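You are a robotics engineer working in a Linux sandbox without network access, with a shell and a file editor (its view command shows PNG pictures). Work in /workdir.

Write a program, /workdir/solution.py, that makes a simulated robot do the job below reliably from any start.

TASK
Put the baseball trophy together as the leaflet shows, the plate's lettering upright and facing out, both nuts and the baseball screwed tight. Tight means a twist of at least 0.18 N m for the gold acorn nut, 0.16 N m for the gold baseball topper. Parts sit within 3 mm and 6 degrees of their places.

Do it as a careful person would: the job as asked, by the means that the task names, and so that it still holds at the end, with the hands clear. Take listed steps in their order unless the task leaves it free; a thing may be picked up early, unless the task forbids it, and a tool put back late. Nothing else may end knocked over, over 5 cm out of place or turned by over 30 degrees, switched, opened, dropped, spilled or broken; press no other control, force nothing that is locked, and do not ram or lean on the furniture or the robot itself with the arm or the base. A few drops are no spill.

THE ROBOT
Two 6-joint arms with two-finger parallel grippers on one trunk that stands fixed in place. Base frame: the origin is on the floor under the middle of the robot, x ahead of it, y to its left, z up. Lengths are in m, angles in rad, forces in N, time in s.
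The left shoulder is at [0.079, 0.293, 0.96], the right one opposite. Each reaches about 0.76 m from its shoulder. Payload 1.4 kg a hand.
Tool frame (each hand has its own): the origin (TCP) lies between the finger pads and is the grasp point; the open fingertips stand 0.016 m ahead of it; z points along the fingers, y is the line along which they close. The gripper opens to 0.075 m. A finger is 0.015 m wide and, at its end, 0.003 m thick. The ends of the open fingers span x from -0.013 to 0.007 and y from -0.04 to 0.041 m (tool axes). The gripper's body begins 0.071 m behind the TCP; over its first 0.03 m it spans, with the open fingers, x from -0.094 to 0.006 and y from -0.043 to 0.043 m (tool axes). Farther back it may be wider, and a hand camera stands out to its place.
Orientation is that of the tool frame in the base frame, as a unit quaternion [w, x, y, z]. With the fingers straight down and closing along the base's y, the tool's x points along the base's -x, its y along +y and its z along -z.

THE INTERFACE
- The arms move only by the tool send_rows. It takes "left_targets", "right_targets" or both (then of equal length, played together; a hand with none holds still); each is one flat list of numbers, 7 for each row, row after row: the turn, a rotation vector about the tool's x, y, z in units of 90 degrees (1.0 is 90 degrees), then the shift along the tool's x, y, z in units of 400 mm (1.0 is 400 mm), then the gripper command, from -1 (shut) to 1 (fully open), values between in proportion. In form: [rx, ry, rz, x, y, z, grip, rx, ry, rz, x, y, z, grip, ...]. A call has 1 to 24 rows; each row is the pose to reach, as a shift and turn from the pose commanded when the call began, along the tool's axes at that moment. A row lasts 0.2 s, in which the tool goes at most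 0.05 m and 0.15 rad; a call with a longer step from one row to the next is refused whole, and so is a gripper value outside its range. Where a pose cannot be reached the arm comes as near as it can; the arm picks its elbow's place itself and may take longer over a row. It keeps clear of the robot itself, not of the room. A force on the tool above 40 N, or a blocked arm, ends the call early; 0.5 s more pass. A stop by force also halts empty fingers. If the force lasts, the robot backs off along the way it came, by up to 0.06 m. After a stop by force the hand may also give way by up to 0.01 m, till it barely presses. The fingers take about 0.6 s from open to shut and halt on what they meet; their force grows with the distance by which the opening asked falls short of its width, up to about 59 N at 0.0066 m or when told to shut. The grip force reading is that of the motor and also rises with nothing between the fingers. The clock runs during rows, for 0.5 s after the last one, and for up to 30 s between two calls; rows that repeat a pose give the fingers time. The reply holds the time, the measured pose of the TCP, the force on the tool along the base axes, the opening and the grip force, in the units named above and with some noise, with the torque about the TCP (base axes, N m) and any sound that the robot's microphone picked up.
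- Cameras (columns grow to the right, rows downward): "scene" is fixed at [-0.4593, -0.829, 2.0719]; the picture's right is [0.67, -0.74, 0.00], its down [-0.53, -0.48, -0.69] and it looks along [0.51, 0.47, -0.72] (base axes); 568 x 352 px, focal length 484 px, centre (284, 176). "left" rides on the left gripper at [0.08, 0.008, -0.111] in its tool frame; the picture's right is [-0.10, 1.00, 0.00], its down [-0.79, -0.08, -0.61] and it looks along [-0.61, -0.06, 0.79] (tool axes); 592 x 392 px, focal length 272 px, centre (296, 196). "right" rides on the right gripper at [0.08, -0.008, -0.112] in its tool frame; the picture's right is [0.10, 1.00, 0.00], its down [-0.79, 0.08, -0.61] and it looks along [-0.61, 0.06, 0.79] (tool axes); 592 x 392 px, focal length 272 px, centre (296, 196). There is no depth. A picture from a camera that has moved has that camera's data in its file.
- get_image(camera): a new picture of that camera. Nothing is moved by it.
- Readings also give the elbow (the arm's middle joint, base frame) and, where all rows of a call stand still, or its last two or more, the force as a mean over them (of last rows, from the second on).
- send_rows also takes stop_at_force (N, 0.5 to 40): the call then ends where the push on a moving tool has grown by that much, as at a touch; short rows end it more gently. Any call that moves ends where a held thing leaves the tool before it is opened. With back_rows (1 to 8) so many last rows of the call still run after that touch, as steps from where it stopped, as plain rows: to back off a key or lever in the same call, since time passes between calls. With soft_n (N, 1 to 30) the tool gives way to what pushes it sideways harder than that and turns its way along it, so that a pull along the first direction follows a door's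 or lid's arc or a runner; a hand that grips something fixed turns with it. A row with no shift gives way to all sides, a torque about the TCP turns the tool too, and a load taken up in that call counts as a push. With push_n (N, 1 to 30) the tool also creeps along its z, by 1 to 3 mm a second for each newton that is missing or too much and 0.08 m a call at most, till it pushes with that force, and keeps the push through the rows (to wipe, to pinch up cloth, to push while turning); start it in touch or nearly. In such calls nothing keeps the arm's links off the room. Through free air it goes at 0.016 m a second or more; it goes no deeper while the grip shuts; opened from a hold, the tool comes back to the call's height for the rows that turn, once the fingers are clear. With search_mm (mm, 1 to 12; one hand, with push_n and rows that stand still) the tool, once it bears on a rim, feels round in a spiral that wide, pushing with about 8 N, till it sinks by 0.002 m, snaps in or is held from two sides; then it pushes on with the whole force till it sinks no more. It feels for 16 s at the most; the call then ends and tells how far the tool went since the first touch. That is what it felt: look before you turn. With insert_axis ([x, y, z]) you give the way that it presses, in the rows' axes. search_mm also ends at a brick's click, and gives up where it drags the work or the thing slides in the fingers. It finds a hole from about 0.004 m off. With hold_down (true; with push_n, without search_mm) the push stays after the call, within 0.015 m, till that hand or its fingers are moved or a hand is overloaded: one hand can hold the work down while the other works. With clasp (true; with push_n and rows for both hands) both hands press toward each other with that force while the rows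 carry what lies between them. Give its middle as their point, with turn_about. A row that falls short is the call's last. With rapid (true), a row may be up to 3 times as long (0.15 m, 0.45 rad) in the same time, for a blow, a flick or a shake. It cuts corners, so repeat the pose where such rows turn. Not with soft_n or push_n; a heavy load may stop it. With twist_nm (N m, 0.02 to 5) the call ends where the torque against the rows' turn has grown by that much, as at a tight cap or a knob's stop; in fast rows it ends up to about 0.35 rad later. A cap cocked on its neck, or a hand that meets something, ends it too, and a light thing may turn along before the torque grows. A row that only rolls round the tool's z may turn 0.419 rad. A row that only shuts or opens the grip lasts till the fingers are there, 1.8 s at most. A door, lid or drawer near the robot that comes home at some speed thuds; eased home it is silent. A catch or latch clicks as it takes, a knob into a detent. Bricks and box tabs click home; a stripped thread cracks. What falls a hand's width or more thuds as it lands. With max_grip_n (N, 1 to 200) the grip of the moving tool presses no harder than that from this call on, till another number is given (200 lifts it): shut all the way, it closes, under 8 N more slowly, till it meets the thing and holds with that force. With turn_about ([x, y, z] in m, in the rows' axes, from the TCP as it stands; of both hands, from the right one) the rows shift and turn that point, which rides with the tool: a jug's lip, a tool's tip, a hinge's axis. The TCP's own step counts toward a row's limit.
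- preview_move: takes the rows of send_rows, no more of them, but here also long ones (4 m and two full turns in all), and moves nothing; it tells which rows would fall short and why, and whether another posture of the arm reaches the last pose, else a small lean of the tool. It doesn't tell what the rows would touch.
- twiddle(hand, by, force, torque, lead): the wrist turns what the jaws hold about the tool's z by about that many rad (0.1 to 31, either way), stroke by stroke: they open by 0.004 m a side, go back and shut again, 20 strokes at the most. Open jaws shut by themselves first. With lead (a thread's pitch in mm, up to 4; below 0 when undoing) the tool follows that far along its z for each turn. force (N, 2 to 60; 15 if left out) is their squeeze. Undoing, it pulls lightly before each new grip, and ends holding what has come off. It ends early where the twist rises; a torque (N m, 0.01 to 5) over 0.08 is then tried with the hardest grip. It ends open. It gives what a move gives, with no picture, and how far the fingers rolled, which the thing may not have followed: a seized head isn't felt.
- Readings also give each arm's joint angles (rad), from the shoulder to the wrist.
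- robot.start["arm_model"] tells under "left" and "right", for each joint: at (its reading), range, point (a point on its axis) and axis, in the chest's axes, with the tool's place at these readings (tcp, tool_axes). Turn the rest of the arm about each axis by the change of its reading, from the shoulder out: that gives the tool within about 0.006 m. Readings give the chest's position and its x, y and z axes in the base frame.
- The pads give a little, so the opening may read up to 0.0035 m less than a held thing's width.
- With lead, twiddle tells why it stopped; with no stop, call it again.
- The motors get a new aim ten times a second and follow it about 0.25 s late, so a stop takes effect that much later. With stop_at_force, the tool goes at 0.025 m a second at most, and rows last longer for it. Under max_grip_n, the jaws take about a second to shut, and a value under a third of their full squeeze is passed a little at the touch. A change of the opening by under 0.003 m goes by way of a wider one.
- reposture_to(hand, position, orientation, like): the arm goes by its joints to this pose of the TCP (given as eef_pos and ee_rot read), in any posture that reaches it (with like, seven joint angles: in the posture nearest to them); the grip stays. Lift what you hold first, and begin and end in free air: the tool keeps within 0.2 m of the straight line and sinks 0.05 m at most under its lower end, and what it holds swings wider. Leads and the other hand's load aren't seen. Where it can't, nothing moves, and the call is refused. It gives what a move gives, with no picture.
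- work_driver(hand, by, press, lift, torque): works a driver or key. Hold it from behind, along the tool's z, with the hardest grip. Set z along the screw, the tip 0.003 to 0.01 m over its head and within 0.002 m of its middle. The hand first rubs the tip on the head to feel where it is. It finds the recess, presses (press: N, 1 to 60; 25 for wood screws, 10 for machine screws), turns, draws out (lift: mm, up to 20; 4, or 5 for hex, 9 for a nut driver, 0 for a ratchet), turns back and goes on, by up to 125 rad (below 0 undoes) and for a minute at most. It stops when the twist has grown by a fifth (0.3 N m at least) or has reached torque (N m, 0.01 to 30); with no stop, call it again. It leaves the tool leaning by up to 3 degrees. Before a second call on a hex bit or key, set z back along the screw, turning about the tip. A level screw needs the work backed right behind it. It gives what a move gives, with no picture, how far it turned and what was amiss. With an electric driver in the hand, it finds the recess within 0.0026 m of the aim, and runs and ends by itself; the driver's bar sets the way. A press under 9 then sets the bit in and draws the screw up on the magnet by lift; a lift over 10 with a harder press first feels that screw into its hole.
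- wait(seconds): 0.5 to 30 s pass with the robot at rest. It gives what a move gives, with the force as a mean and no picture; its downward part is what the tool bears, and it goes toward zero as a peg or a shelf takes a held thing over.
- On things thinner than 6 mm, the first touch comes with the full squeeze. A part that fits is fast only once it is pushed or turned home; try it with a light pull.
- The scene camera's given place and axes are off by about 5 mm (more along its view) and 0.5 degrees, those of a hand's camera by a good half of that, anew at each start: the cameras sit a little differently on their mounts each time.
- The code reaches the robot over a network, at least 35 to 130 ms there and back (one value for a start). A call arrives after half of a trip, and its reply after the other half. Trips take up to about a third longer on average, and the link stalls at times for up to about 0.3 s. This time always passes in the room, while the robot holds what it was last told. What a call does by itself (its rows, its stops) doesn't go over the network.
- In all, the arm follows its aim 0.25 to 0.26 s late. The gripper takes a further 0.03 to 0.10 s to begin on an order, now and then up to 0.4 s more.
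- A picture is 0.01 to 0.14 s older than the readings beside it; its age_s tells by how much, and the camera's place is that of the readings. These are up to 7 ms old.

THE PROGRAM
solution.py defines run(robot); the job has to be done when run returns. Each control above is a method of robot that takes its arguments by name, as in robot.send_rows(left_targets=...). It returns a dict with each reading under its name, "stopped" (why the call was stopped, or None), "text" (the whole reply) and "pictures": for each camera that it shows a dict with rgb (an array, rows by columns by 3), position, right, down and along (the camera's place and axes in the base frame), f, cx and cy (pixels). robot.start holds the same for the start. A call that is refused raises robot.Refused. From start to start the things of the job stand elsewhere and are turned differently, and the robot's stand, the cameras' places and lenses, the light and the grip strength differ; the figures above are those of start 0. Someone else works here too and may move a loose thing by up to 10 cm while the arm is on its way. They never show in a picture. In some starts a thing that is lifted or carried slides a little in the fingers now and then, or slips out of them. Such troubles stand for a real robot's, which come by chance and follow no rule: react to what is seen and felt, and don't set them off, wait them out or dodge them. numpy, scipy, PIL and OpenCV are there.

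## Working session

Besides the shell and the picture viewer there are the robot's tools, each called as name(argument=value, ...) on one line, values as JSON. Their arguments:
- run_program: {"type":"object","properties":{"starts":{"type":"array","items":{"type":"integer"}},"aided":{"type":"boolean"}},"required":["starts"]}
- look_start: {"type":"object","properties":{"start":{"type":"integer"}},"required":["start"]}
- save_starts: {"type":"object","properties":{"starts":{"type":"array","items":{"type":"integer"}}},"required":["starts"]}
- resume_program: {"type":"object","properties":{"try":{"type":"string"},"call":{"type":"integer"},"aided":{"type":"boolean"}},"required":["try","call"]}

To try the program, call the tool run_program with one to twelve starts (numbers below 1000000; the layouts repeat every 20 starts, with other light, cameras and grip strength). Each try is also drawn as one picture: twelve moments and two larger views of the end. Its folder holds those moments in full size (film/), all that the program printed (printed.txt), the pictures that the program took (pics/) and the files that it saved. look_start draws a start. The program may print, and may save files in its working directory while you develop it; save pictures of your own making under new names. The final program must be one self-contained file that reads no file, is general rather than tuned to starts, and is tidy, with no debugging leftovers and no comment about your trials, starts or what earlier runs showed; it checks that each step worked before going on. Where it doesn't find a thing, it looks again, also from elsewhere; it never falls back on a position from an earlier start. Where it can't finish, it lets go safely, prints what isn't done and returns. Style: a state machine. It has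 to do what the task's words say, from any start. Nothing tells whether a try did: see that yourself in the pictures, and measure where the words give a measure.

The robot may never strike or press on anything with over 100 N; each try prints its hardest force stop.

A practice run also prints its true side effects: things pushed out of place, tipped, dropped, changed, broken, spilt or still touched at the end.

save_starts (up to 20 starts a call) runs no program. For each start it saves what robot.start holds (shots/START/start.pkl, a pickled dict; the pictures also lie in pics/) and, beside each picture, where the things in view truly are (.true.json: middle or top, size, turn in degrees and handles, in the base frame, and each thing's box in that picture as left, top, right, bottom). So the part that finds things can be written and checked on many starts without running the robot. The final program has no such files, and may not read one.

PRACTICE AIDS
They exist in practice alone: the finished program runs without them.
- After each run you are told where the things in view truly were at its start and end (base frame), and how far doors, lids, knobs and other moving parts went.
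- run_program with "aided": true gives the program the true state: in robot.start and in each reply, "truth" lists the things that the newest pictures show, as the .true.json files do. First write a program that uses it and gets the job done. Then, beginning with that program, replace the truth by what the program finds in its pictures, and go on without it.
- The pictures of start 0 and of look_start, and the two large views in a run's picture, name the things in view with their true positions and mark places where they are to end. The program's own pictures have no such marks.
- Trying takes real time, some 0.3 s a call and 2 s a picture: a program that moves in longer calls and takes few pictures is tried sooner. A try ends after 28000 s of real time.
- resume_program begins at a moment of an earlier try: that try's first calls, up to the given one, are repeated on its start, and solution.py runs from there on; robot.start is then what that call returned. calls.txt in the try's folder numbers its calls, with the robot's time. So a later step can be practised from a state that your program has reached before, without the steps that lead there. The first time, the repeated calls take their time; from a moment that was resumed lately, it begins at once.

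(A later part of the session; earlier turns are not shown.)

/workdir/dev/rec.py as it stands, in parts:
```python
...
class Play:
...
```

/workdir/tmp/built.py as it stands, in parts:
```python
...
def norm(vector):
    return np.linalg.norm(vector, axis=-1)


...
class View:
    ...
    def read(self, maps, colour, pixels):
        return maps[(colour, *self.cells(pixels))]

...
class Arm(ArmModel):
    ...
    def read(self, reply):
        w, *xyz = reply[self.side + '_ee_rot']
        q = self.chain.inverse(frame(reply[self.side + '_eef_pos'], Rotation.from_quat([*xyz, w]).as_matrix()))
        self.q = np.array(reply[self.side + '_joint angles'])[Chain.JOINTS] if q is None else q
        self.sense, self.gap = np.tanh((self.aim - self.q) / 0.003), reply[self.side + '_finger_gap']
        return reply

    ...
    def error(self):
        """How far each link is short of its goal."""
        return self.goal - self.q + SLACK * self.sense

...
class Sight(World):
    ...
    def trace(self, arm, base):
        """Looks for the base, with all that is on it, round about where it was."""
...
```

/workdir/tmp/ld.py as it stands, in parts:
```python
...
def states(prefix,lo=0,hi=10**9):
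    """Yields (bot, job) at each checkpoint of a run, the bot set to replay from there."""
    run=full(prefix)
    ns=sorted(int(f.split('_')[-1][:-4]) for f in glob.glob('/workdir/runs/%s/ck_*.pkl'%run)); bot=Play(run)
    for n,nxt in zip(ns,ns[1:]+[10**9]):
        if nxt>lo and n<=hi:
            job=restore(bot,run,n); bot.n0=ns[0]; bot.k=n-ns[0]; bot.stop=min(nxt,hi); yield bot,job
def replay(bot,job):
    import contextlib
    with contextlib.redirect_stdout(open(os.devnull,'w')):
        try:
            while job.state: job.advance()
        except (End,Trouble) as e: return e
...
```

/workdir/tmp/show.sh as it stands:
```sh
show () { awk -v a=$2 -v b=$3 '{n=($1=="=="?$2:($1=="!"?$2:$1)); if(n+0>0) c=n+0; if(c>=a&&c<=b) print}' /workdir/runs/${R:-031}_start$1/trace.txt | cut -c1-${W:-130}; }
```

View /workdir/tmp/a.png

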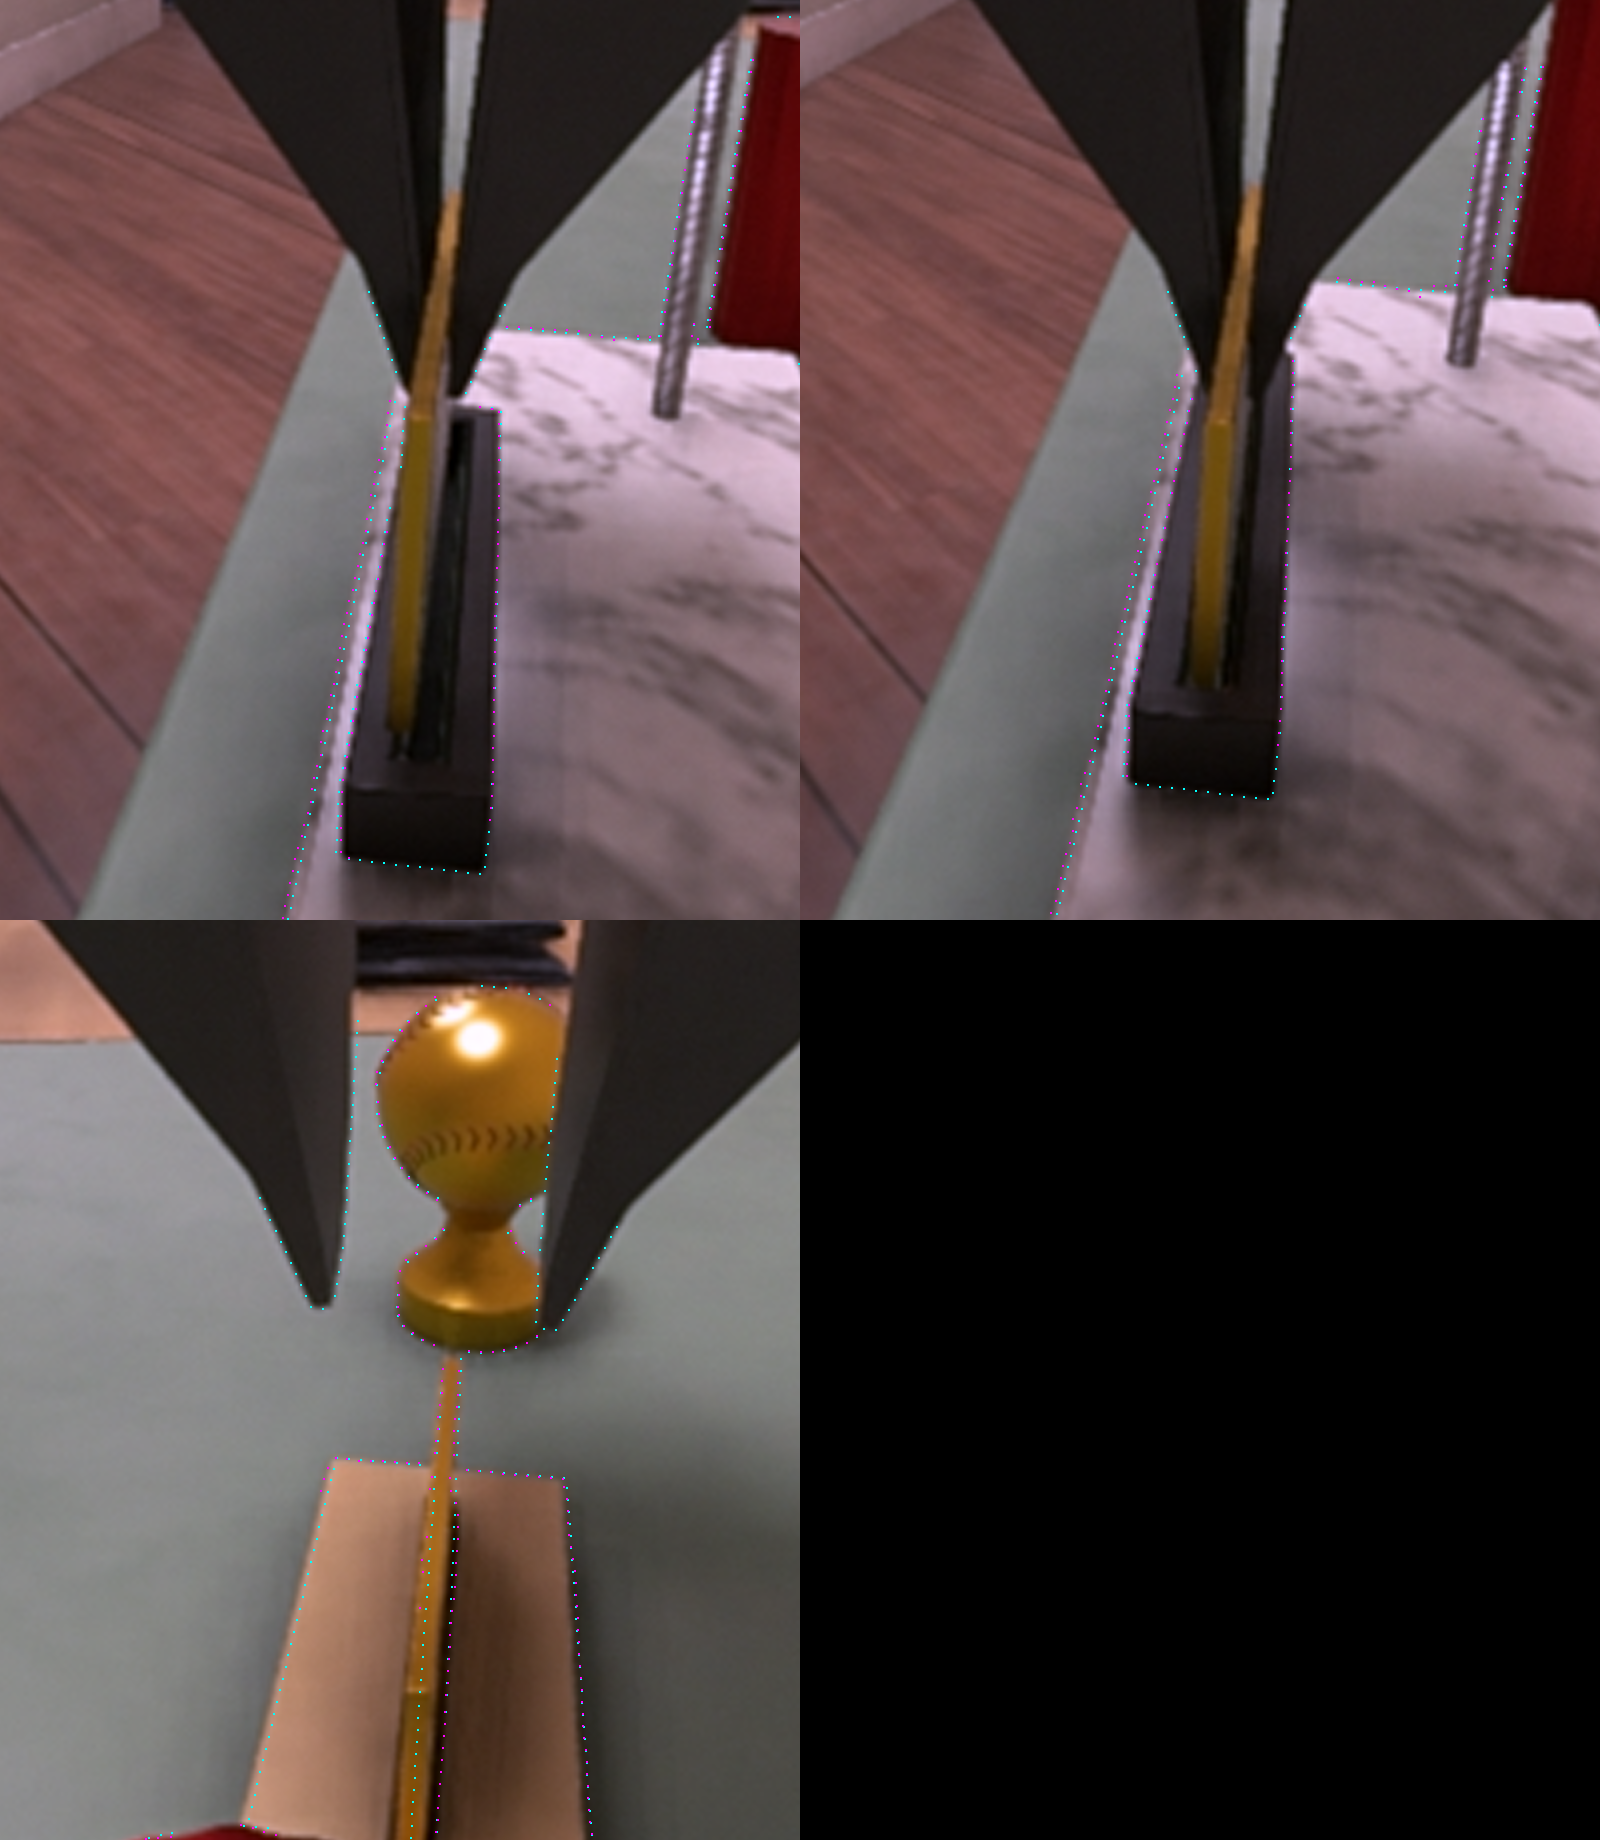

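```bash
cd /workdir; source tmp/show.sh; W=175; show 22 466 477 | grep -v "over "; echo ...; show 22 498 530 | grep -v "over \|follow"; echo; show 22 700 745 | grep -v "swing" | head -70
```

```text
466 follow r err [-3.5  1.4 -5.3] [ 0.2  0.7 -0. ] trim [0 0 0 0 0 0] F [ 4.  0. -4.]
467 look r ba0.40 ri0.98 sl0.63 co0.96 nu0.90 | held [-2.   0.1 28.3] [  1.2  -0.2 180. ]
468 follow r err [-2.   2.6 -5.8] [0.4 0.6 0.6] trim [0 0 0 0 0 0] F [ 0.  0. -1.]
469 follow r err [-1.4  3.1  7.1] [0.5 0.5 0.8] trim [ -3 -10   0   5   6   4] F [-2. -1.  5.]
470 grip gap 29.7 0.0
471 follow r err [-1.1  1.3 -0.6] [0.1 0.2 0.1] trim [0 0 0 0 0 0] F [ 0. -0. -1.]
472 look r ba0.51 bl0.96 ri0.98 sl0.66 co0.89 nu1.00 
== 472 choose
== 472 fetch slab left [ 0.4  -0.26] tilt 40 ferry [0.5 0.3]
473 follow r err [2.1 0.2 0. ] [-0.4  0.4 -0.3] trim [0 0 0 0 0 0] F [ 1.  0. -1.]
475 follow l err [-6.6 -1.3 -9.3] [0.8 0.5 0.1] trim [0 0 0 0 0 0] F [-3.  4.  1.]
476 look l sl0.00 sl0.97 
Trouble: the slab is not where it should be
== 476 recover
477 grip gap 50.4 0.0
== 477 search
...
498 look r ba0.00 nu0.85 sl0.99 
501 look r ba0.84 bl0.79 ri0.89 co0.83 co0.70 ri0.88 nu1.00 
== 501 choose
== 501 fetch slab left [ 0.4  -0.26] tilt 46 ferry [0.5 0.3]
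505 look l sl0.88 
507 look l nu0.51 sl0.67 
508 settle l err [-0.5 -0.1  1.6] [-0.1  0.   0.2] trim [0 0 0 0 0 0] F [-3.  6.  2.]
510 grip gap 4.8 53.9
512 look l nu0.68 sl0.63 | held [15.5  0.1 23.7] [ 3.4  1.1 -0.5]
== 512 ferry
  ! 513 send_rows stopped in row 8 (left hand): the held thing left the tool; the commanded pose is now the measured one {}
Trouble: the left arm was held up
== 514 recover
515 grip gap 30.1 0.1
== 515 search
516 look l  
520 look r ba0.21 co0.95 co0.76 nu0.97 sl0.84 
== 520 choose
== 520 fetch slab left [ 0.39 -0.25] tilt 40 ferry [0.5 0.3]
524 look l sl0.90 
526 look l nu0.69 sl0.74 
529 settle l err [-1.2 -3.8  6. ] [-0.5 -0.3  0. ] trim [-1 -4  3 -1 -4 -3] F [-1.  3.  1.]

701 settle r err [ 0.3 -0.5  1.5] [-0.2  0.1 -0. ] trim [-19   0 -14   0  14   2] F [0. 0. 2.]
702 look r ba0.70 bl0.73 ri0.94 to0.87 nu0.83 nu0.98 sl0.59 | held [-3.   0.2 15.5] [-0.1  0.4 39.9]
   over nut [-0.3  0.1 21.4] lean 0.4
703 follow r err [ 0.4 -0.7  3.4] [-0.1 -0.   0.2] trim [-19   0 -14   0  14   2] F [3. 0. 4.]
704 look r ba0.71 bl0.95 ri0.88 to0.84 co0.70 nu0.71 nu0.95 sl0.51 | held [-3.   0.2 15.6] [ 0.1  0.  40.2]
   over nut [-0.2 -0.1  7.8] lean 0.1
   over nut [-0.2 -0.1  7.8] lean 0.1
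705 follow r err [ 0.4 -0.5  8.1] [-0.1 -0.   0.2] trim [-19   0 -14   0  14   2] F [2. 0. 5.]
706 follow r err [ 0.2 -0.5  7.7] [ 0.3  0.  -0.5] trim [-19   0 -14   0  14   2] F [3. 2. 2.]
== 706 release
707 grip gap 49.9 0.0
708 follow r err [-3.7  1.2  0.1] [ 0.1  0.6 -0. ] trim [0 0 0 0 0 0] F [ 0. -1. -1.]
== 708 confirm
709 look r ba0.75 nu0.80 sl0.90 
   over nut [-0.2 -0.5  6.2] lean 0.7
== 709 tighten
   over nut [-0.2 -0.5  6.2] lean 0.7
   over nut [-0.2 -0.5  6.2] lean 0.7
711 follow r err [-8.7  6.3  0.9] [0.3 1.1 1.1] trim [0 0 0 0 0 0] F [ 1. -1.  1.]
712 look r ba0.31 bl0.73 ri0.81 nu0.68 ri0.65 nu0.96 sl0.48 
   over nut [-0.2  0.   7.1] lean 0.9
713 follow r err [-9.6  4.8 -1.4] [0.3 1.3 0.9] trim [0 0 0 0 0 0] F [ 1. -1.  1.]
714 look r ba0.34 bl0.54 ri0.67 nu0.75 ri0.92 nu0.90 sl0.38 
715 grip gap 0.0 38.7
Trouble: the fingers missed the nut
== 715 recover
716 grip gap 20.1 0.2
717 follow r err [-9.8  2.9  0.5] [0.5 1.  0.7] trim [0 0 0 0 0 0] F [ 1. -0. -1.]
== 717 search
718 look r ba0.48 bl0.81 nu0.67 nu0.90 sl0.57 
== 718 choose
== 718 confirm
719 look r ba0.49 bl0.81 nu0.69 nu0.90 sl0.61 
   over nut [-0.2  0.1  6.7] lean 1.3
== 719 tighten
   over nut [-0.2  0.1  6.7] lean 1.3
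   over nut [-0.2  0.1  6.7] lean 1.3
720 follow r err [-6.1  0.9  0.4] [-0.2  0.6  0.8] trim [0 0 0 0 0 0] F [-3. -2. -0.]
721 look r ba0.42 bl0.77 ri0.86 nu0.69 nu0.94 sl0.17 
   over nut [-0.1  0.1  6.6] lean 1.2
722 follow r err [-5.7  2.3 -0.8] [0.  0.7 0.5] trim [0 0 0 0 0 0] F [-0.  1.  1.]
723 look r ba0.38 bl0.54 ri0.83 nu0.76 ri0.84 nu0.89 sl0.00 
724 grip gap 23.2 53.9
   over nut [-0.1  0.2  6.5] lean 1.2
726 follow r err [ 6.8 -7.5 -1.3] [-2.2 -2.2 -0.5] trim [0 0 0 0 0 0] F [6. 0. 1.]
727 grip gap 49.6 0.1
   over nut [-0.1  0.2  5.9] lean 1.2
729 follow r err [-6.5  4.  -0.5] [0.5 1.1 0.6] trim [0 0 0 0 0 0] F [2. 3. 0.]
730 look r ba0.31 bl0.53 ri0.73 nu0.70 ri0.92 nu0.91 sl0.28 
731 grip gap 23.7 54.2
   over nut [-0.1  0.2  5.7] lean 1.3
733 follow r err [ 6.7 -6.5 -0.1] [-2.2 -2.2 -0.1] trim [0 0 0 0 0 0] F [6. 1. 2.]
734 grip gap 50.2 0.1
   over nut [-0.1  0.2  5.1] lean 1.3
736 follow r err [-7.2  5.2 -0.9] [0.7 1.  0.7] trim [0 0 0 0 0 0] F [1. 2. 0.]
737 look r ba0.32 bl0.58 ri0.87 nu0.67 ri0.80 nu0.89 sl0.31 
738 grip gap 22.6 53.6
   over nut [-0.1  0.2  4.8] lean 1.3
  ! 740 send_rows stopped in row 15 (right hand): the held thing left the tool; the commanded pose is now the measured one {}
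Trouble: the right arm was held up
== 741 recover
742 grip gap 19.7 0.1
743 follow r err [-0.1 -0.3 -0.7] [-0.1  0.2 -0. ] trim [0 0 0 0 0 0] F [-0.  1. -2.]
== 743 search
744 look r ba1.00 nu0.57 sl0.84 
== 744 choose
== 744 confirm
745 look r ba1.00 nu0.63 sl0.84 
   over nut [-0.1  0.2  5.3] lean 1.4
== 745 tighten
```

```bash
cd /workdir/tmp; python - <<'E'
from ld import *
f=Arm.follow
def g(arm,path,**o):
    r=f(arm,path,**o); out.append('%d %s goal %s way %s aim-q %s err %s'%(bot.n,arm.side[0],np.round(arm.goal,2),arm.way.astype(int),np.round((arm.aim-arm.q)*1000).astype(int),np.round(arm.error()*1000).astype(int))); return r
Arm.follow=g; out=[]
for bot,job in states('031_start22',690,740): replay(bot,job)
print('\n'.join(out))
bot=Play('031_start22')
for k in (466,472,475,476,477,490,498,505,512,513,520):
    r=bot.log[k][2]; print(k,[(t['centre'],t['yaw'],t['tilt']) for t in r.get('truth',[]) if 'slab' in t['name']])
E
source show.sh; show 22 477 498 | grep -v "follow\|over "
```

```text
690 r goal [0.66 0.6  1.36 1.22 1.56 0.26] way [ 1  1  1 -1 -1 -1] aim-q [-11  19 -10  -1   6  -7] err [-22   6 -20   6  17  -1]
703 r goal [0.67 0.61 1.43 1.14 1.56 0.26] way [ 1  1  1 -1 -1 -1] aim-q [ -6  15   4 -19   2  -1] err [  2   3   9 -12  -1   4]
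705 r goal [0.67 0.62 1.44 1.12 1.56 0.26] way [ 1  1  1 -1 -1 -1] aim-q [ -6  20  16 -36   2  -1] err [  1   7  22 -29  -1   4]
706 r goal [0.58 0.45 1.71 1.01 1.56 1.59] way [-1 -1  1 -1 -1  1] aim-q [-21  -1   7 -30   6   4] err [  4  13  12 -23   4  -5]
708 r goal [0.57 0.4  1.58 1.18 1.56 1.59] way [-1 -1 -1  1 -1  1] aim-q [-10 -11 -13   1  -1   2] err [-4  2 -4 -6  8 -4]
711 r goal [ 0.8   0.34  1.66  1.17  1.56 -1.91] way [ 1  1  1 -1 -1 -1] aim-q [ -9  14  15 -22   7  -7] err [-21   1   6 -16  18  -1]
713 r goal [ 0.8   0.37  1.77  1.03  1.55 -1.9 ] way [ 1  1  1 -1 -1  1] aim-q [ -7  17   2 -13  10   4] err [-19   4  -7  -7  21  -2]
717 r goal [ 0.82  0.33  1.67  1.17  1.52 -1.9 ] way [ 1 -1 -1  1 -1  1] aim-q [ -5   1 -24   3   8   2] err [-17  15 -15  -3  19  -5]
720 r goal [ 0.8   0.34  1.65  1.18  1.55 -1.91] way [-1  1 -1  1  1 -1] aim-q [-16  20 -15  -4  15  -3] err [-11   7  -6 -11   6   4]
722 r goal [ 0.8   0.38  1.77  1.03  1.55 -1.9 ] way [-1  1  1 -1  1  1] aim-q [-16  15   5 -13  19   5] err [-11   2  -4  -7  10  -2]
726 r goal [0.57 0.43 1.69 1.05 1.56 1.6 ] way [-1 -1  1 -1  1  1] aim-q [ -3  -8   5   2 -43   1] err [  3   5  -4   9 -54  -6]
729 r goal [ 0.8   0.37  1.77  1.02  1.55 -1.9 ] way [-1 -1  1 -1 -1 -1] aim-q [-16 -11   8 -14  10  -6] err [-11   2  -1  -7  21   0]
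733 r goal [0.57 0.43 1.7  1.04 1.56 1.6 ] way [-1 -1  1 -1  1  1] aim-q [ -5  -8  10  -2 -41   5] err [  1   5   1   5 -52  -1]
736 r goal [ 0.8   0.37  1.77  1.02  1.55 -1.9 ] way [-1 -1  1 -1 -1 -1] aim-q [-20 -10   5  -8  10  -8] err [-14   3  -4  -2  21  -1]
466 [([0.389, -0.257, 0.756], -1.0, 1)]
472 [([0.39, -0.257, 0.733], -1.0, 0)]
475 [([0.384, -0.338, 0.733], -1.0, 0)]
476 [([0.384, -0.338, 0.733], -1.0, 0)]
477 [([0.384, -0.338, 0.733], -1.0, 0)]
490 [([0.385, -0.338, 0.762], -1.0, 0)]
498 [([0.392, -0.257, 0.733], -1.0, 0)]
505 [([0.392, -0.257, 0.733], -1.0, 0)]
512 [([0.383, -0.247, 0.743], -1.0, 4)]
513 [([0.38, -0.246, 0.733], -1.0, 0)]
520 [([0.38, -0.246, 0.733], -1.0, 0)]
477 grip gap 50.4 0.0
== 477 search
478 look l sl0.94 
== 478 choose
== 478 fetch slab right [ 0.39 -0.34] tilt 0 ferry [ 0.4  -0.26]
482 look r nu1.00 sl0.98 
484 look r sl0.97 
486 settle r err [ 0.5 -0.7  0.6] [ 0.  -0.2 -0.3] trim [-1 -3  1 -3  0  1] F [0. 1. 2.]
488 grip gap 4.7 53.8
490 look r nu0.96 sl1.00 | held [-1.1  0.  29.7] [-0.1  0.3  0.2]
== 490 ferry
492 look r ba0.00 nu0.88 sl1.00 | held [-1.1 -0.  29.9] [0.1 0.6 0.1]
495 grip gap 29.8 0.0
497 look r ba0.00 nu0.85 sl1.00 
== 497 choose
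== 497 search
498 look r ba0.00 nu0.85 sl0.99 
```

```bash
cd /workdir/tmp; cat > t29.py <<'E'
from ld import *
import re
vec=lambda l,k=1:np.array(l.split('[')[k].split(']')[0].split(),float)
for r in sorted(sum((glob.glob('/workdir/runs/%s_*/trace.txt'%p) for p in sys.argv[1:]),[])):
    L=[l for l in open(r).read().split('\n') if not l.startswith('   over')]; heads=[i for i,l in enumerate(L) if l.startswith('== ')]; out=[]
    for i,j in zip(heads,heads[1:]):
        if L[i].split()[2]=='tighten':
            g=[k for k in range(i,j) if 'grip gap' in L[k] and ' look ' in L[k-1]]
            st=[vec(next(L[m] for m in range(k,i,-1) if ' follow ' in L[m]))[:2] for k in g]
            en=[vec(L[k+1])[:2] for k in g if ' follow ' in L[k+1]]; F=[norm(vec(L[k+1],4)[:2]) for k in g if ' follow ' in L[k+1]]
            out.append('%s%d st%s en%s F%.0f g%.0f'%(L[g[0]-1].split()[2],len(g),np.round(np.median(st,0)).astype(int),np.round(np.median(en,0)).astype(int) if en else '',max(F+[0]),min(float(L[k].split()[3]) for k in g)))
    print(r.split('/')[3][4:],' | '.join(out))
E
python t29.py 030 031
```

```text
start11 
start12 r10 st[-1  1] en[0 3] F7 g25 | r10 st[0 1] en[0 2] F6 g25 | r7 st[-1  1] en[ 1 -1] F6 g52
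start13 
start15 r10 st[-1  0] en[ 3 -4] F4 g25 | r10 st[0 1] en[ 2 -6] F5 g25 | r7 st[1 1] en[ 3 -3] F3 g52
start18 r10 st[-1  1] en[ 2 -6] F4 g25 | r10 st[0 2] en[ 1 -8] F6 g25 | r7 st[-1  1] en[ 2 -4] F4 g52
start19 r10 st[-1  1] en[ 0 -3] F4 g25 | r10 st[-1  1] en[ 1 -7] F4 g25 | r7 st[0 0] en[ 3 -4] F5 g52
start21 
start22 
start23 r10 st[-1  2] en[0 1] F4 g25 | r10 st[-1  0] en[0 0] F4 g25 | r7 st[0 0] en[0 2] F4 g52
start7 r10 st[0 1] en[ 1 -4] F4 g25 | r10 st[0 2] en[ 0 -7] F4 g25 | r7 st[-1  2] en[ 1 -3] F4 g52
start8 r10 st[0 1] en[ 0 -2] F6 g25 | r10 st[1 0] en[ 1 -7] F8 g25 | r7 st[0 1] en[ 2 -3] F5 g52
start9 r10 st[-1  1] en[ 1 -4] F3 g25 | r10 st[-1  0] en[ 1 -7] F5 g25 | r7 st[-1  1] en[ 2 -3] F2 g52
start11 r10 st[-1  1] en[-1  4] F6 g25 | r10 st[0 2] en[-1  4] F5 g25 | r7 st[0 2] en[-1  4] F4 g52
start12 r10 st[0 1] en[1 4] F7 g25 | r10 st[-1  1] en[1 2] F6 g25 | r7 st[-1  2] en[ 2 -1] F7 g52
start13 r10 st[-2  1] en[0 1] F8 g25 | r10 st[-1  2] en[0 2] F4 g25 | r7 st[-1  1] en[0 3] F6 g52
start20 r10 st[0 1] en[-3  2] F6 g25 | r1 st[-1  0] en[ 2 -2] F3 g25 | r10 st[0 1] en[ 0 -2] F7 g25 | r7 st[-1  2] en[ 2 -2] F5 g52
start21 r10 st[-1  1] en[1 1] F6 g25 | r10 st[0 0] en[ 1 -2] F8 g25 | r7 st[0 0] en[ 1 -1] F6 g51
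start22 l10 st[0 0] en[1 0] F4 g25 | r1 st[-10   5] en F0 g0 | r3 st[-6  4] en[ 7 -7] F6 g23 | r7 st[-1  1] en[ 4 -2] F6 g25 | l6 st[1 1] en[ 1 -1] F7 g52 | l1 st[0 0] en F0 g52
start24 r10 st[-2  1] en[-1  3] F6 g25 | r10 st[-1  1] en[0 1] F6 g25 | r7 st[-1  0] en[-1  4] F6 g52
start25 r10 st[1 0] en[3 0] F9 g25 | r10 st[0 1] en[ 3 -4] F6 g25 | r7 st[0 0] en[ 2 -1] F5 g52
start26 r9 st[-1  0] en[-1 -1] F4 g25 | r1 st[-2 -1] en F0 g26 | r10 st[-1  1] en[-1 -2] F4 g25 | r7 st[0 1] en[ 1 -1] F3 g52
start30 r10 st[0 0] en[ 3 -2] F6 g25 | r10 st[0 1] en[ 3 -4] F6 g25 | r7 st[-1  1] en[ 2 -3] F6 g52
start34 r10 st[-1  1] en[ 3 -1] F7 g25 | r10 st[0 1] en[ 2 -2] F4 g25 | r7 st[0 2] en[2 0] F6 g52
start7 r10 st[-1  1] en[ 2 -5] F6 g25 | r10 st[0 2] en[ 0 -6] F4 g25 | r7 st[-1  1] en[ 1 -3] F5 g52
```

```bash
cd /workdir; ls; wc -l src/*.py; cat solution.py; cat tmp/full.sh; cat tmp/res.sh
```

```text
__pycache__
bak
dev
pics
runs
shots
solution.py
src
start0
tmp
  171 src/a_geometry.py
  110 src/b_shapes.py
  250 src/c_view.py
  184 src/d_world.py
  118 src/e_arm.py
   85 src/f_plan.py
  179 src/g_sight.py
  252 src/h_grasp.py
  243 src/i_skills.py
  255 src/j_job.py
 1847 total
import sys; sys.path.insert(0,'/workdir/dev')
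from tracing import *
def body(bot):
    drive(bot,Job(bot))
run=wrap_run(body)
#!/bin/bash
cat > /workdir/solution.py <<F
import sys; sys.path.insert(0,'/workdir/dev')
from tracing import *
def body(bot):
    drive(bot,Job(bot))
run=wrap_run(body)
F
#!/bin/bash
# res.sh RUNPREFIX CALL [until-expression]
r=$(basename $(ls -d /workdir/runs/$1* | head -1))
cat > /workdir/solution.py <<F
import sys; sys.path.insert(0,'/workdir/dev')
from tracing import *
def body(bot):
    drive(bot,restore(bot,'$r',$2),until=lambda job:${3:-False})
run=wrap_run(body)
F
echo $r; ls /workdir/runs/$r/ck_* | sed 's/.*ck_//;s/.pkl//' | sort -n | tr '\n' ' '
```

```bash
cd /workdir; cat src/a_geometry.py src/b_shapes.py
```

```text
"""Puts the baseball trophy together.

A Kalman filter fits the outlines of the parts to the pictures of the hand
cameras.  It tracks where the parts are, how a part sits in the fingers and how
far the arms truly are from their readings.  A state machine (class Job) draws
the base near enough to be worked on from straight above, and then mounts the
parts in the leaflet's order.  Shapes are given in mm, all else in m and rad.
"""
import copy
import itertools
from collections import Counter, namedtuple
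from contextlib import suppress

import cv2
import numpy as np
from scipy.spatial import ConvexHull, cKDTree
from scipy.spatial.transform import Rotation

MM = 0.001
DEG = np.pi / 180
TOP = 0.72  # height given to the table top; the filter shifts the arms to suit
CHANCE = np.random.default_rng(0)


class Trouble(Exception):
    """A step did not work as planned."""


class Resisted(Trouble):
    """A turn was stopped by the torque against it."""


# ---------------------------------------------------------------- geometry

def rot(vector):
    return cv2.Rodrigues(np.asarray(vector, float))[0]


def rotvec(matrix):
    return Rotation.from_matrix(matrix[:3, :3]).as_rotvec()


def frame(place=(0, 0, 0), axes=None):
    pose = np.eye(4)
    pose[:3, 3] = place
    if axes is not None:
        pose[:3, :3] = axes
    return pose


def spin(angle):
    return frame(axes=rot([0, 0, angle]))


def inv(pose):
    return frame(-pose[:3, 3] @ pose[:3, :3], pose[:3, :3].T)


def apply(pose, points):
    return np.asarray(points) @ pose[:3, :3].T + pose[:3, 3]


def nudged(pose, change):
    """The pose shifted and turned about its own origin, in its parent's axes."""
    return frame(pose[:3, 3] + change[:3], rot(change[3:]) @ pose[:3, :3])


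def between(a, b):
    """The change that nudges pose a to pose b."""
    return np.r_[b[:3, 3] - a[:3, 3], rotvec(b[:3, :3] @ a[:3, :3].T)]


def raised(pose, height):
    return frame((0, 0, height)) @ pose


def heading(pose):
    return np.arctan2(pose[1, 0], pose[0, 0])


def lean(pose):
    return np.arccos(np.clip(pose[2, 2], -1, 1))


def wrap(angle):
    return (angle + np.pi) % (2 * np.pi) - np.pi


def norm(vector):
    return np.linalg.norm(vector, axis=-1)


def twist_of(axes, origin):
    """Maps a shift and a turn about origin, in these axes, to a world twist."""
    return np.block([[axes, np.cross(origin, axes.T).T], [np.zeros((3, 3)), axes]])


def pointing(yaw, tilt=0.0, roll=0.0):
    """A tool that points down, leans by tilt toward yaw and is rolled."""
    return frame(axes=rot([0, 0, yaw]) @ rot([0, -tilt, 0]) @ rot([0, 0, roll]) @ np.diag([-1.0, 1, -1]))


class Chain:
    """The kinematics of one arm as its motors read them."""

    JOINTS = [0, 1, 3, 4, 5, 6]

    def __init__(self, start, side):
        model = start['arm_model'][side]
        chest = frame(start['chest position'], np.array(start['chest axes']).T)
        self.at, self.range, points, axes = (
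            np.array(model[key])[self.JOINTS] for key in ('at', 'range', 'point', 'axis'))
        self.points = apply(chest, points)
        self.axes = axes / norm(axes)[:, None] @ chest[:3, :3].T
        self.home = frame(apply(chest, model['tcp']),
                          Rotation.from_matrix(chest[:3, :3] @ np.array(model['tool_axes']).T).as_matrix())
        self.shoulder = self.points[0, :2]
        wrist = self.points[5] + self.axes[5] * ((self.points[4] - self.points[5]) @ self.axes[5])
        self.wrist = apply(inv(self.home), wrist)
        self.bearing = np.arctan2(-self.axes[1, 0], self.axes[1, 1])
        flat = [self.in_plane(p - self.points[0], self.bearing) for p in (*self.points[1:4], wrist)]
        self.root, self.links = flat[0], np.diff(flat)
        self.wrist_at = self.wrist_angles(self.home, self.bearing)
        fingers = self.home[:3, 2]
        self.senses = np.sign([self.axes[0, 2], 1, 1, 1,
                               self.axes[1] @ np.cross(self.axes[4], fingers), self.axes[5] @ fingers])

    @staticmethod
    def in_plane(vector, bearing):
        return complex(vector[0] * np.cos(bearing) + vector[1] * np.sin(bearing), vector[2])

    @staticmethod
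    def wrist_angles(pose, bearing):
        axes = rot([0, 0, -bearing]) @ pose[:3, :3]
        x, y, z = axes[:, 2]
        return np.array([np.arctan2(-x, -z), np.arccos(np.clip(-y, -1, 1)), np.arctan2(axes[1, 0], axes[1, 1])])

    def forward(self, q, twists=None):
        pose = np.eye(4)
        for i, (axis, point) in enumerate(zip(self.axes, self.points)):
            if twists is not None:
                along = pose[:3, :3] @ axis
                twists[:, i] = np.r_[np.cross(apply(pose, point), along), along]
            turn = rot(axis * (q[i] - self.at[i]))
            pose = pose @ frame(point - turn @ point, turn)
        return pose @ self.home

    def twists(self, q):
        twists = np.zeros((6, 6))
        self.forward(q, twists)
        return twists

    def inverse(self, pose):
        """The joint angles for a pose, elbow up, or None where it is too far."""
        wrist = apply(pose, self.wrist) - self.points[0]
        bearing = np.arctan2(wrist[1], wrist[0])
        pitch, swing, roll = wrap(self.wrist_angles(pose, bearing) - self.wrist_at)
        upper, fore, last = self.links
        span = self.in_plane(wrist, bearing) - last * np.exp(-1j * pitch) - self.root
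        cosine = (abs(upper) ** 2 + abs(span) ** 2 - abs(fore) ** 2) / (2 * abs(upper) * abs(span))
        if abs(cosine) >= 1:
            return None
        elbow = span / abs(span) * abs(upper) * np.exp(1j * np.arccos(cosine))
        first, second = -np.angle(elbow / upper), -np.angle((span - elbow) / fore)
        q = self.at + self.senses * [bearing - self.bearing, first, second - first, pitch - second, swing, roll]
        middle = self.range.mean(1)
        return middle + wrap(q - middle)

    def margin(self, q):
        """How far the joints are from their stops, in rad."""
        return -1.0 if q is None else min((q - self.range[:, 0]).min(), (self.range[:, 1] - q).min())
from a_geometry import *
# ------------------------------------------------------------------ shapes

TABLE, GOLD, RED, STONE, DARK, WOOD, STEEL, FINGER = range(8)


class Piece:
    """A convex piece of one colour; traced tells if its outline is measured."""

    def __init__(self, corners, colour, traced=True, coarse=None):
        self.corners, self.colour, self.traced = np.array(corners, float) * MM, colour, traced
        hull = ConvexHull(self.corners if coarse is None else np.array(coarse) * MM)
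        self.planes = np.unique(np.round(hull.equations, 6), axis=0)
        self.middle = (self.corners.min(0) + self.corners.max(0)) / 2
        self.radius = norm(self.corners - self.middle).max()
        self.faces = hull.points[hull.simplices]

    def skin(self):
        """Points spread over the surface."""
        steps = int(self.radius / 0.0025) + 2
        weights = [(a, b, steps - a - b) for a in range(steps + 1) for b in range(steps + 1 - a)]
        points = (np.array(weights) / steps @ self.faces).reshape(-1, 3)
        return points[np.unique(np.round(points / 0.005), axis=0, return_index=True)[1]]


def box(xs, ys, zs, colour, traced=True):
    return Piece(list(itertools.product(xs, ys, zs)), colour, traced)


def lathe(profile, colour, at=(0, 0), traced=True):
    def corners(count):
        return [(at[0] + r * np.cos(a), at[1] + r * np.sin(a), z)
                for r, z in profile for a in np.arange(count) * 2 * np.pi / count]
    return Piece(corners(48), colour, traced, corners(16))


def both(half):
    return -half, half


def finger(side):
    tip = [(x, y, 14.5) for x in (6.1, -4.7) for y in (0, 2.7)]
    knee = [(6.1, 0, -10.2), (6.1, 7.1, -10.2), (-28.1, 0, -10.2), (-28.1, 2.7, -10.2)]
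    root = [(x, y, -54) for x in (7, -72) for y in (0, 25)]
    palm = [(x, y, z) for x in (7, -95) for y in (0, 25) for z in (-48, -64)]
    return [Piece([(x, side * y, z) for x, y, z in corners], FINGER, traced)
            for corners, traced in ((tip + knee, True), (knee + root, False), (palm, False))]


SHAPES = {
    'base': [box(both(95), both(42), (0, 24), STONE), box(both(41), (-38.3, -22.3), (24, 34), DARK)]
    + [lathe([(3, 24), (3, 149.5), (2, 150.5)], STEEL, (x, 9.5)) for x in both(62)],
    'block': [box(both(45), both(22), (0, 12.7), WOOD)],
    'plate': [box(both(35), both(1.5), (39.5, 40), GOLD), box((-35, -34.5), both(1.5), (0, 40), GOLD),
              box((34.5, 35), both(1.5), (0, 40), GOLD), box(both(34.5), both(1.5), (0, 39.5), DARK, traced=False)],
    'ring': [lathe([(21, 0), (21, 7.5), (16.5, 15.6)], GOLD)],
    'column': [lathe([(14.8, 0), (14.8, 85)], RED)],
    'slab': [box(both(85), both(26), (0, 12), STONE), lathe([(3, 12), (3, 26)], STEEL, traced=False)],
    'nut': [lathe([(13.2, 0), (13.2, 16), (9, 21)], GOLD), lathe([(9, 21), (9.5, 26), (0.5, 40.5)], GOLD)],
    'topper': [lathe([(19.6, 0), (19.6, 9.6), (7.4, 24)], GOLD), lathe([(7.4, 24), (7.4, 36)], GOLD, traced=False),
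               lathe([(27 * np.sin(a), 59.7 - 27 * np.cos(a)) for a in np.linspace(0.2, 3.05, 15)], GOLD)],
    'left finger': finger(1),
    'right finger': finger(-1),
    'palm': [box((-95, 7), both(45), (-88, -62), FINGER, False), box((-95, -14), both(30), (-200, -88), FINGER, False)],
    'camera': [box((70, 108), both(24), (-140, -102), FINGER, False), box((0, 75), both(14), (-128, -115), FINGER, False)],
    'wrist': [box((-100, 0), both(30), both(30), FINGER, False)],
}
ROUND = ('ring', 'column', 'nut', 'topper')
THREADS = {'nut': 6 * MM, 'topper': 4 * MM}  # how far each runs down its thread, by a millimetre a turn
COUNTS = {'base': 1, 'block': 1, 'slab': 1, 'column': 2, 'topper': 1, 'ring': 2, 'nut': 2}

# Where each kind is held: the place on it, how far ahead of the TCP, and its width there.
Hold = namedtuple('Hold', 'place depth width')
HOLDS = {
    'base': Hold((0, -30.3, 30.3), 11, 16),
    'plate': Hold((0, 0, 29), 9, 3),
    'ring': Hold((0, 0, 5.5), 11.5, 42),
    'column': Hold((0, 0, 58), 3, 30),
    'slab': Hold((0, 0, 17.5), 11, 6),
    'nut': Hold((0, 0, 9.5), 10, 26),
    'topper': Hold((0, 0, 59.7), 0, 54),
}


class Thing:
    """Something with a shape and a pose in its parent (None, an arm or a thing)."""

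    def __init__(self, kind, pose=None, parent=None):
        self.kind, self.pieces, self.local, self.parent = kind, SHAPES[kind], pose, parent
        self.slot, self.doubted = None, False

    def pose(self):
        return self.local if self.parent is None else self.parent.pose() @ self.local

    def place(self):
        return self.pose()[:3, 3]

    def change(self, delta):
        self.local = nudged(self.local, delta)

    def twists(self, size):
        """How the world pose moves with each state of the filter."""
        twists = np.zeros((6, size)) if self.parent is None else self.parent.twists(size)
        if self.slot is not None:
            axes = np.eye(3) if self.parent is None else self.parent.pose()[:3, :3]
            own = twist_of(axes, self.place())
            if self.kind in ROUND:
                own[:, 3:] -= np.outer(own[:, 3:] @ self.local[:3, 2], self.local[:3, 2])
            twists[:, self.slot] = own
        return twists
```

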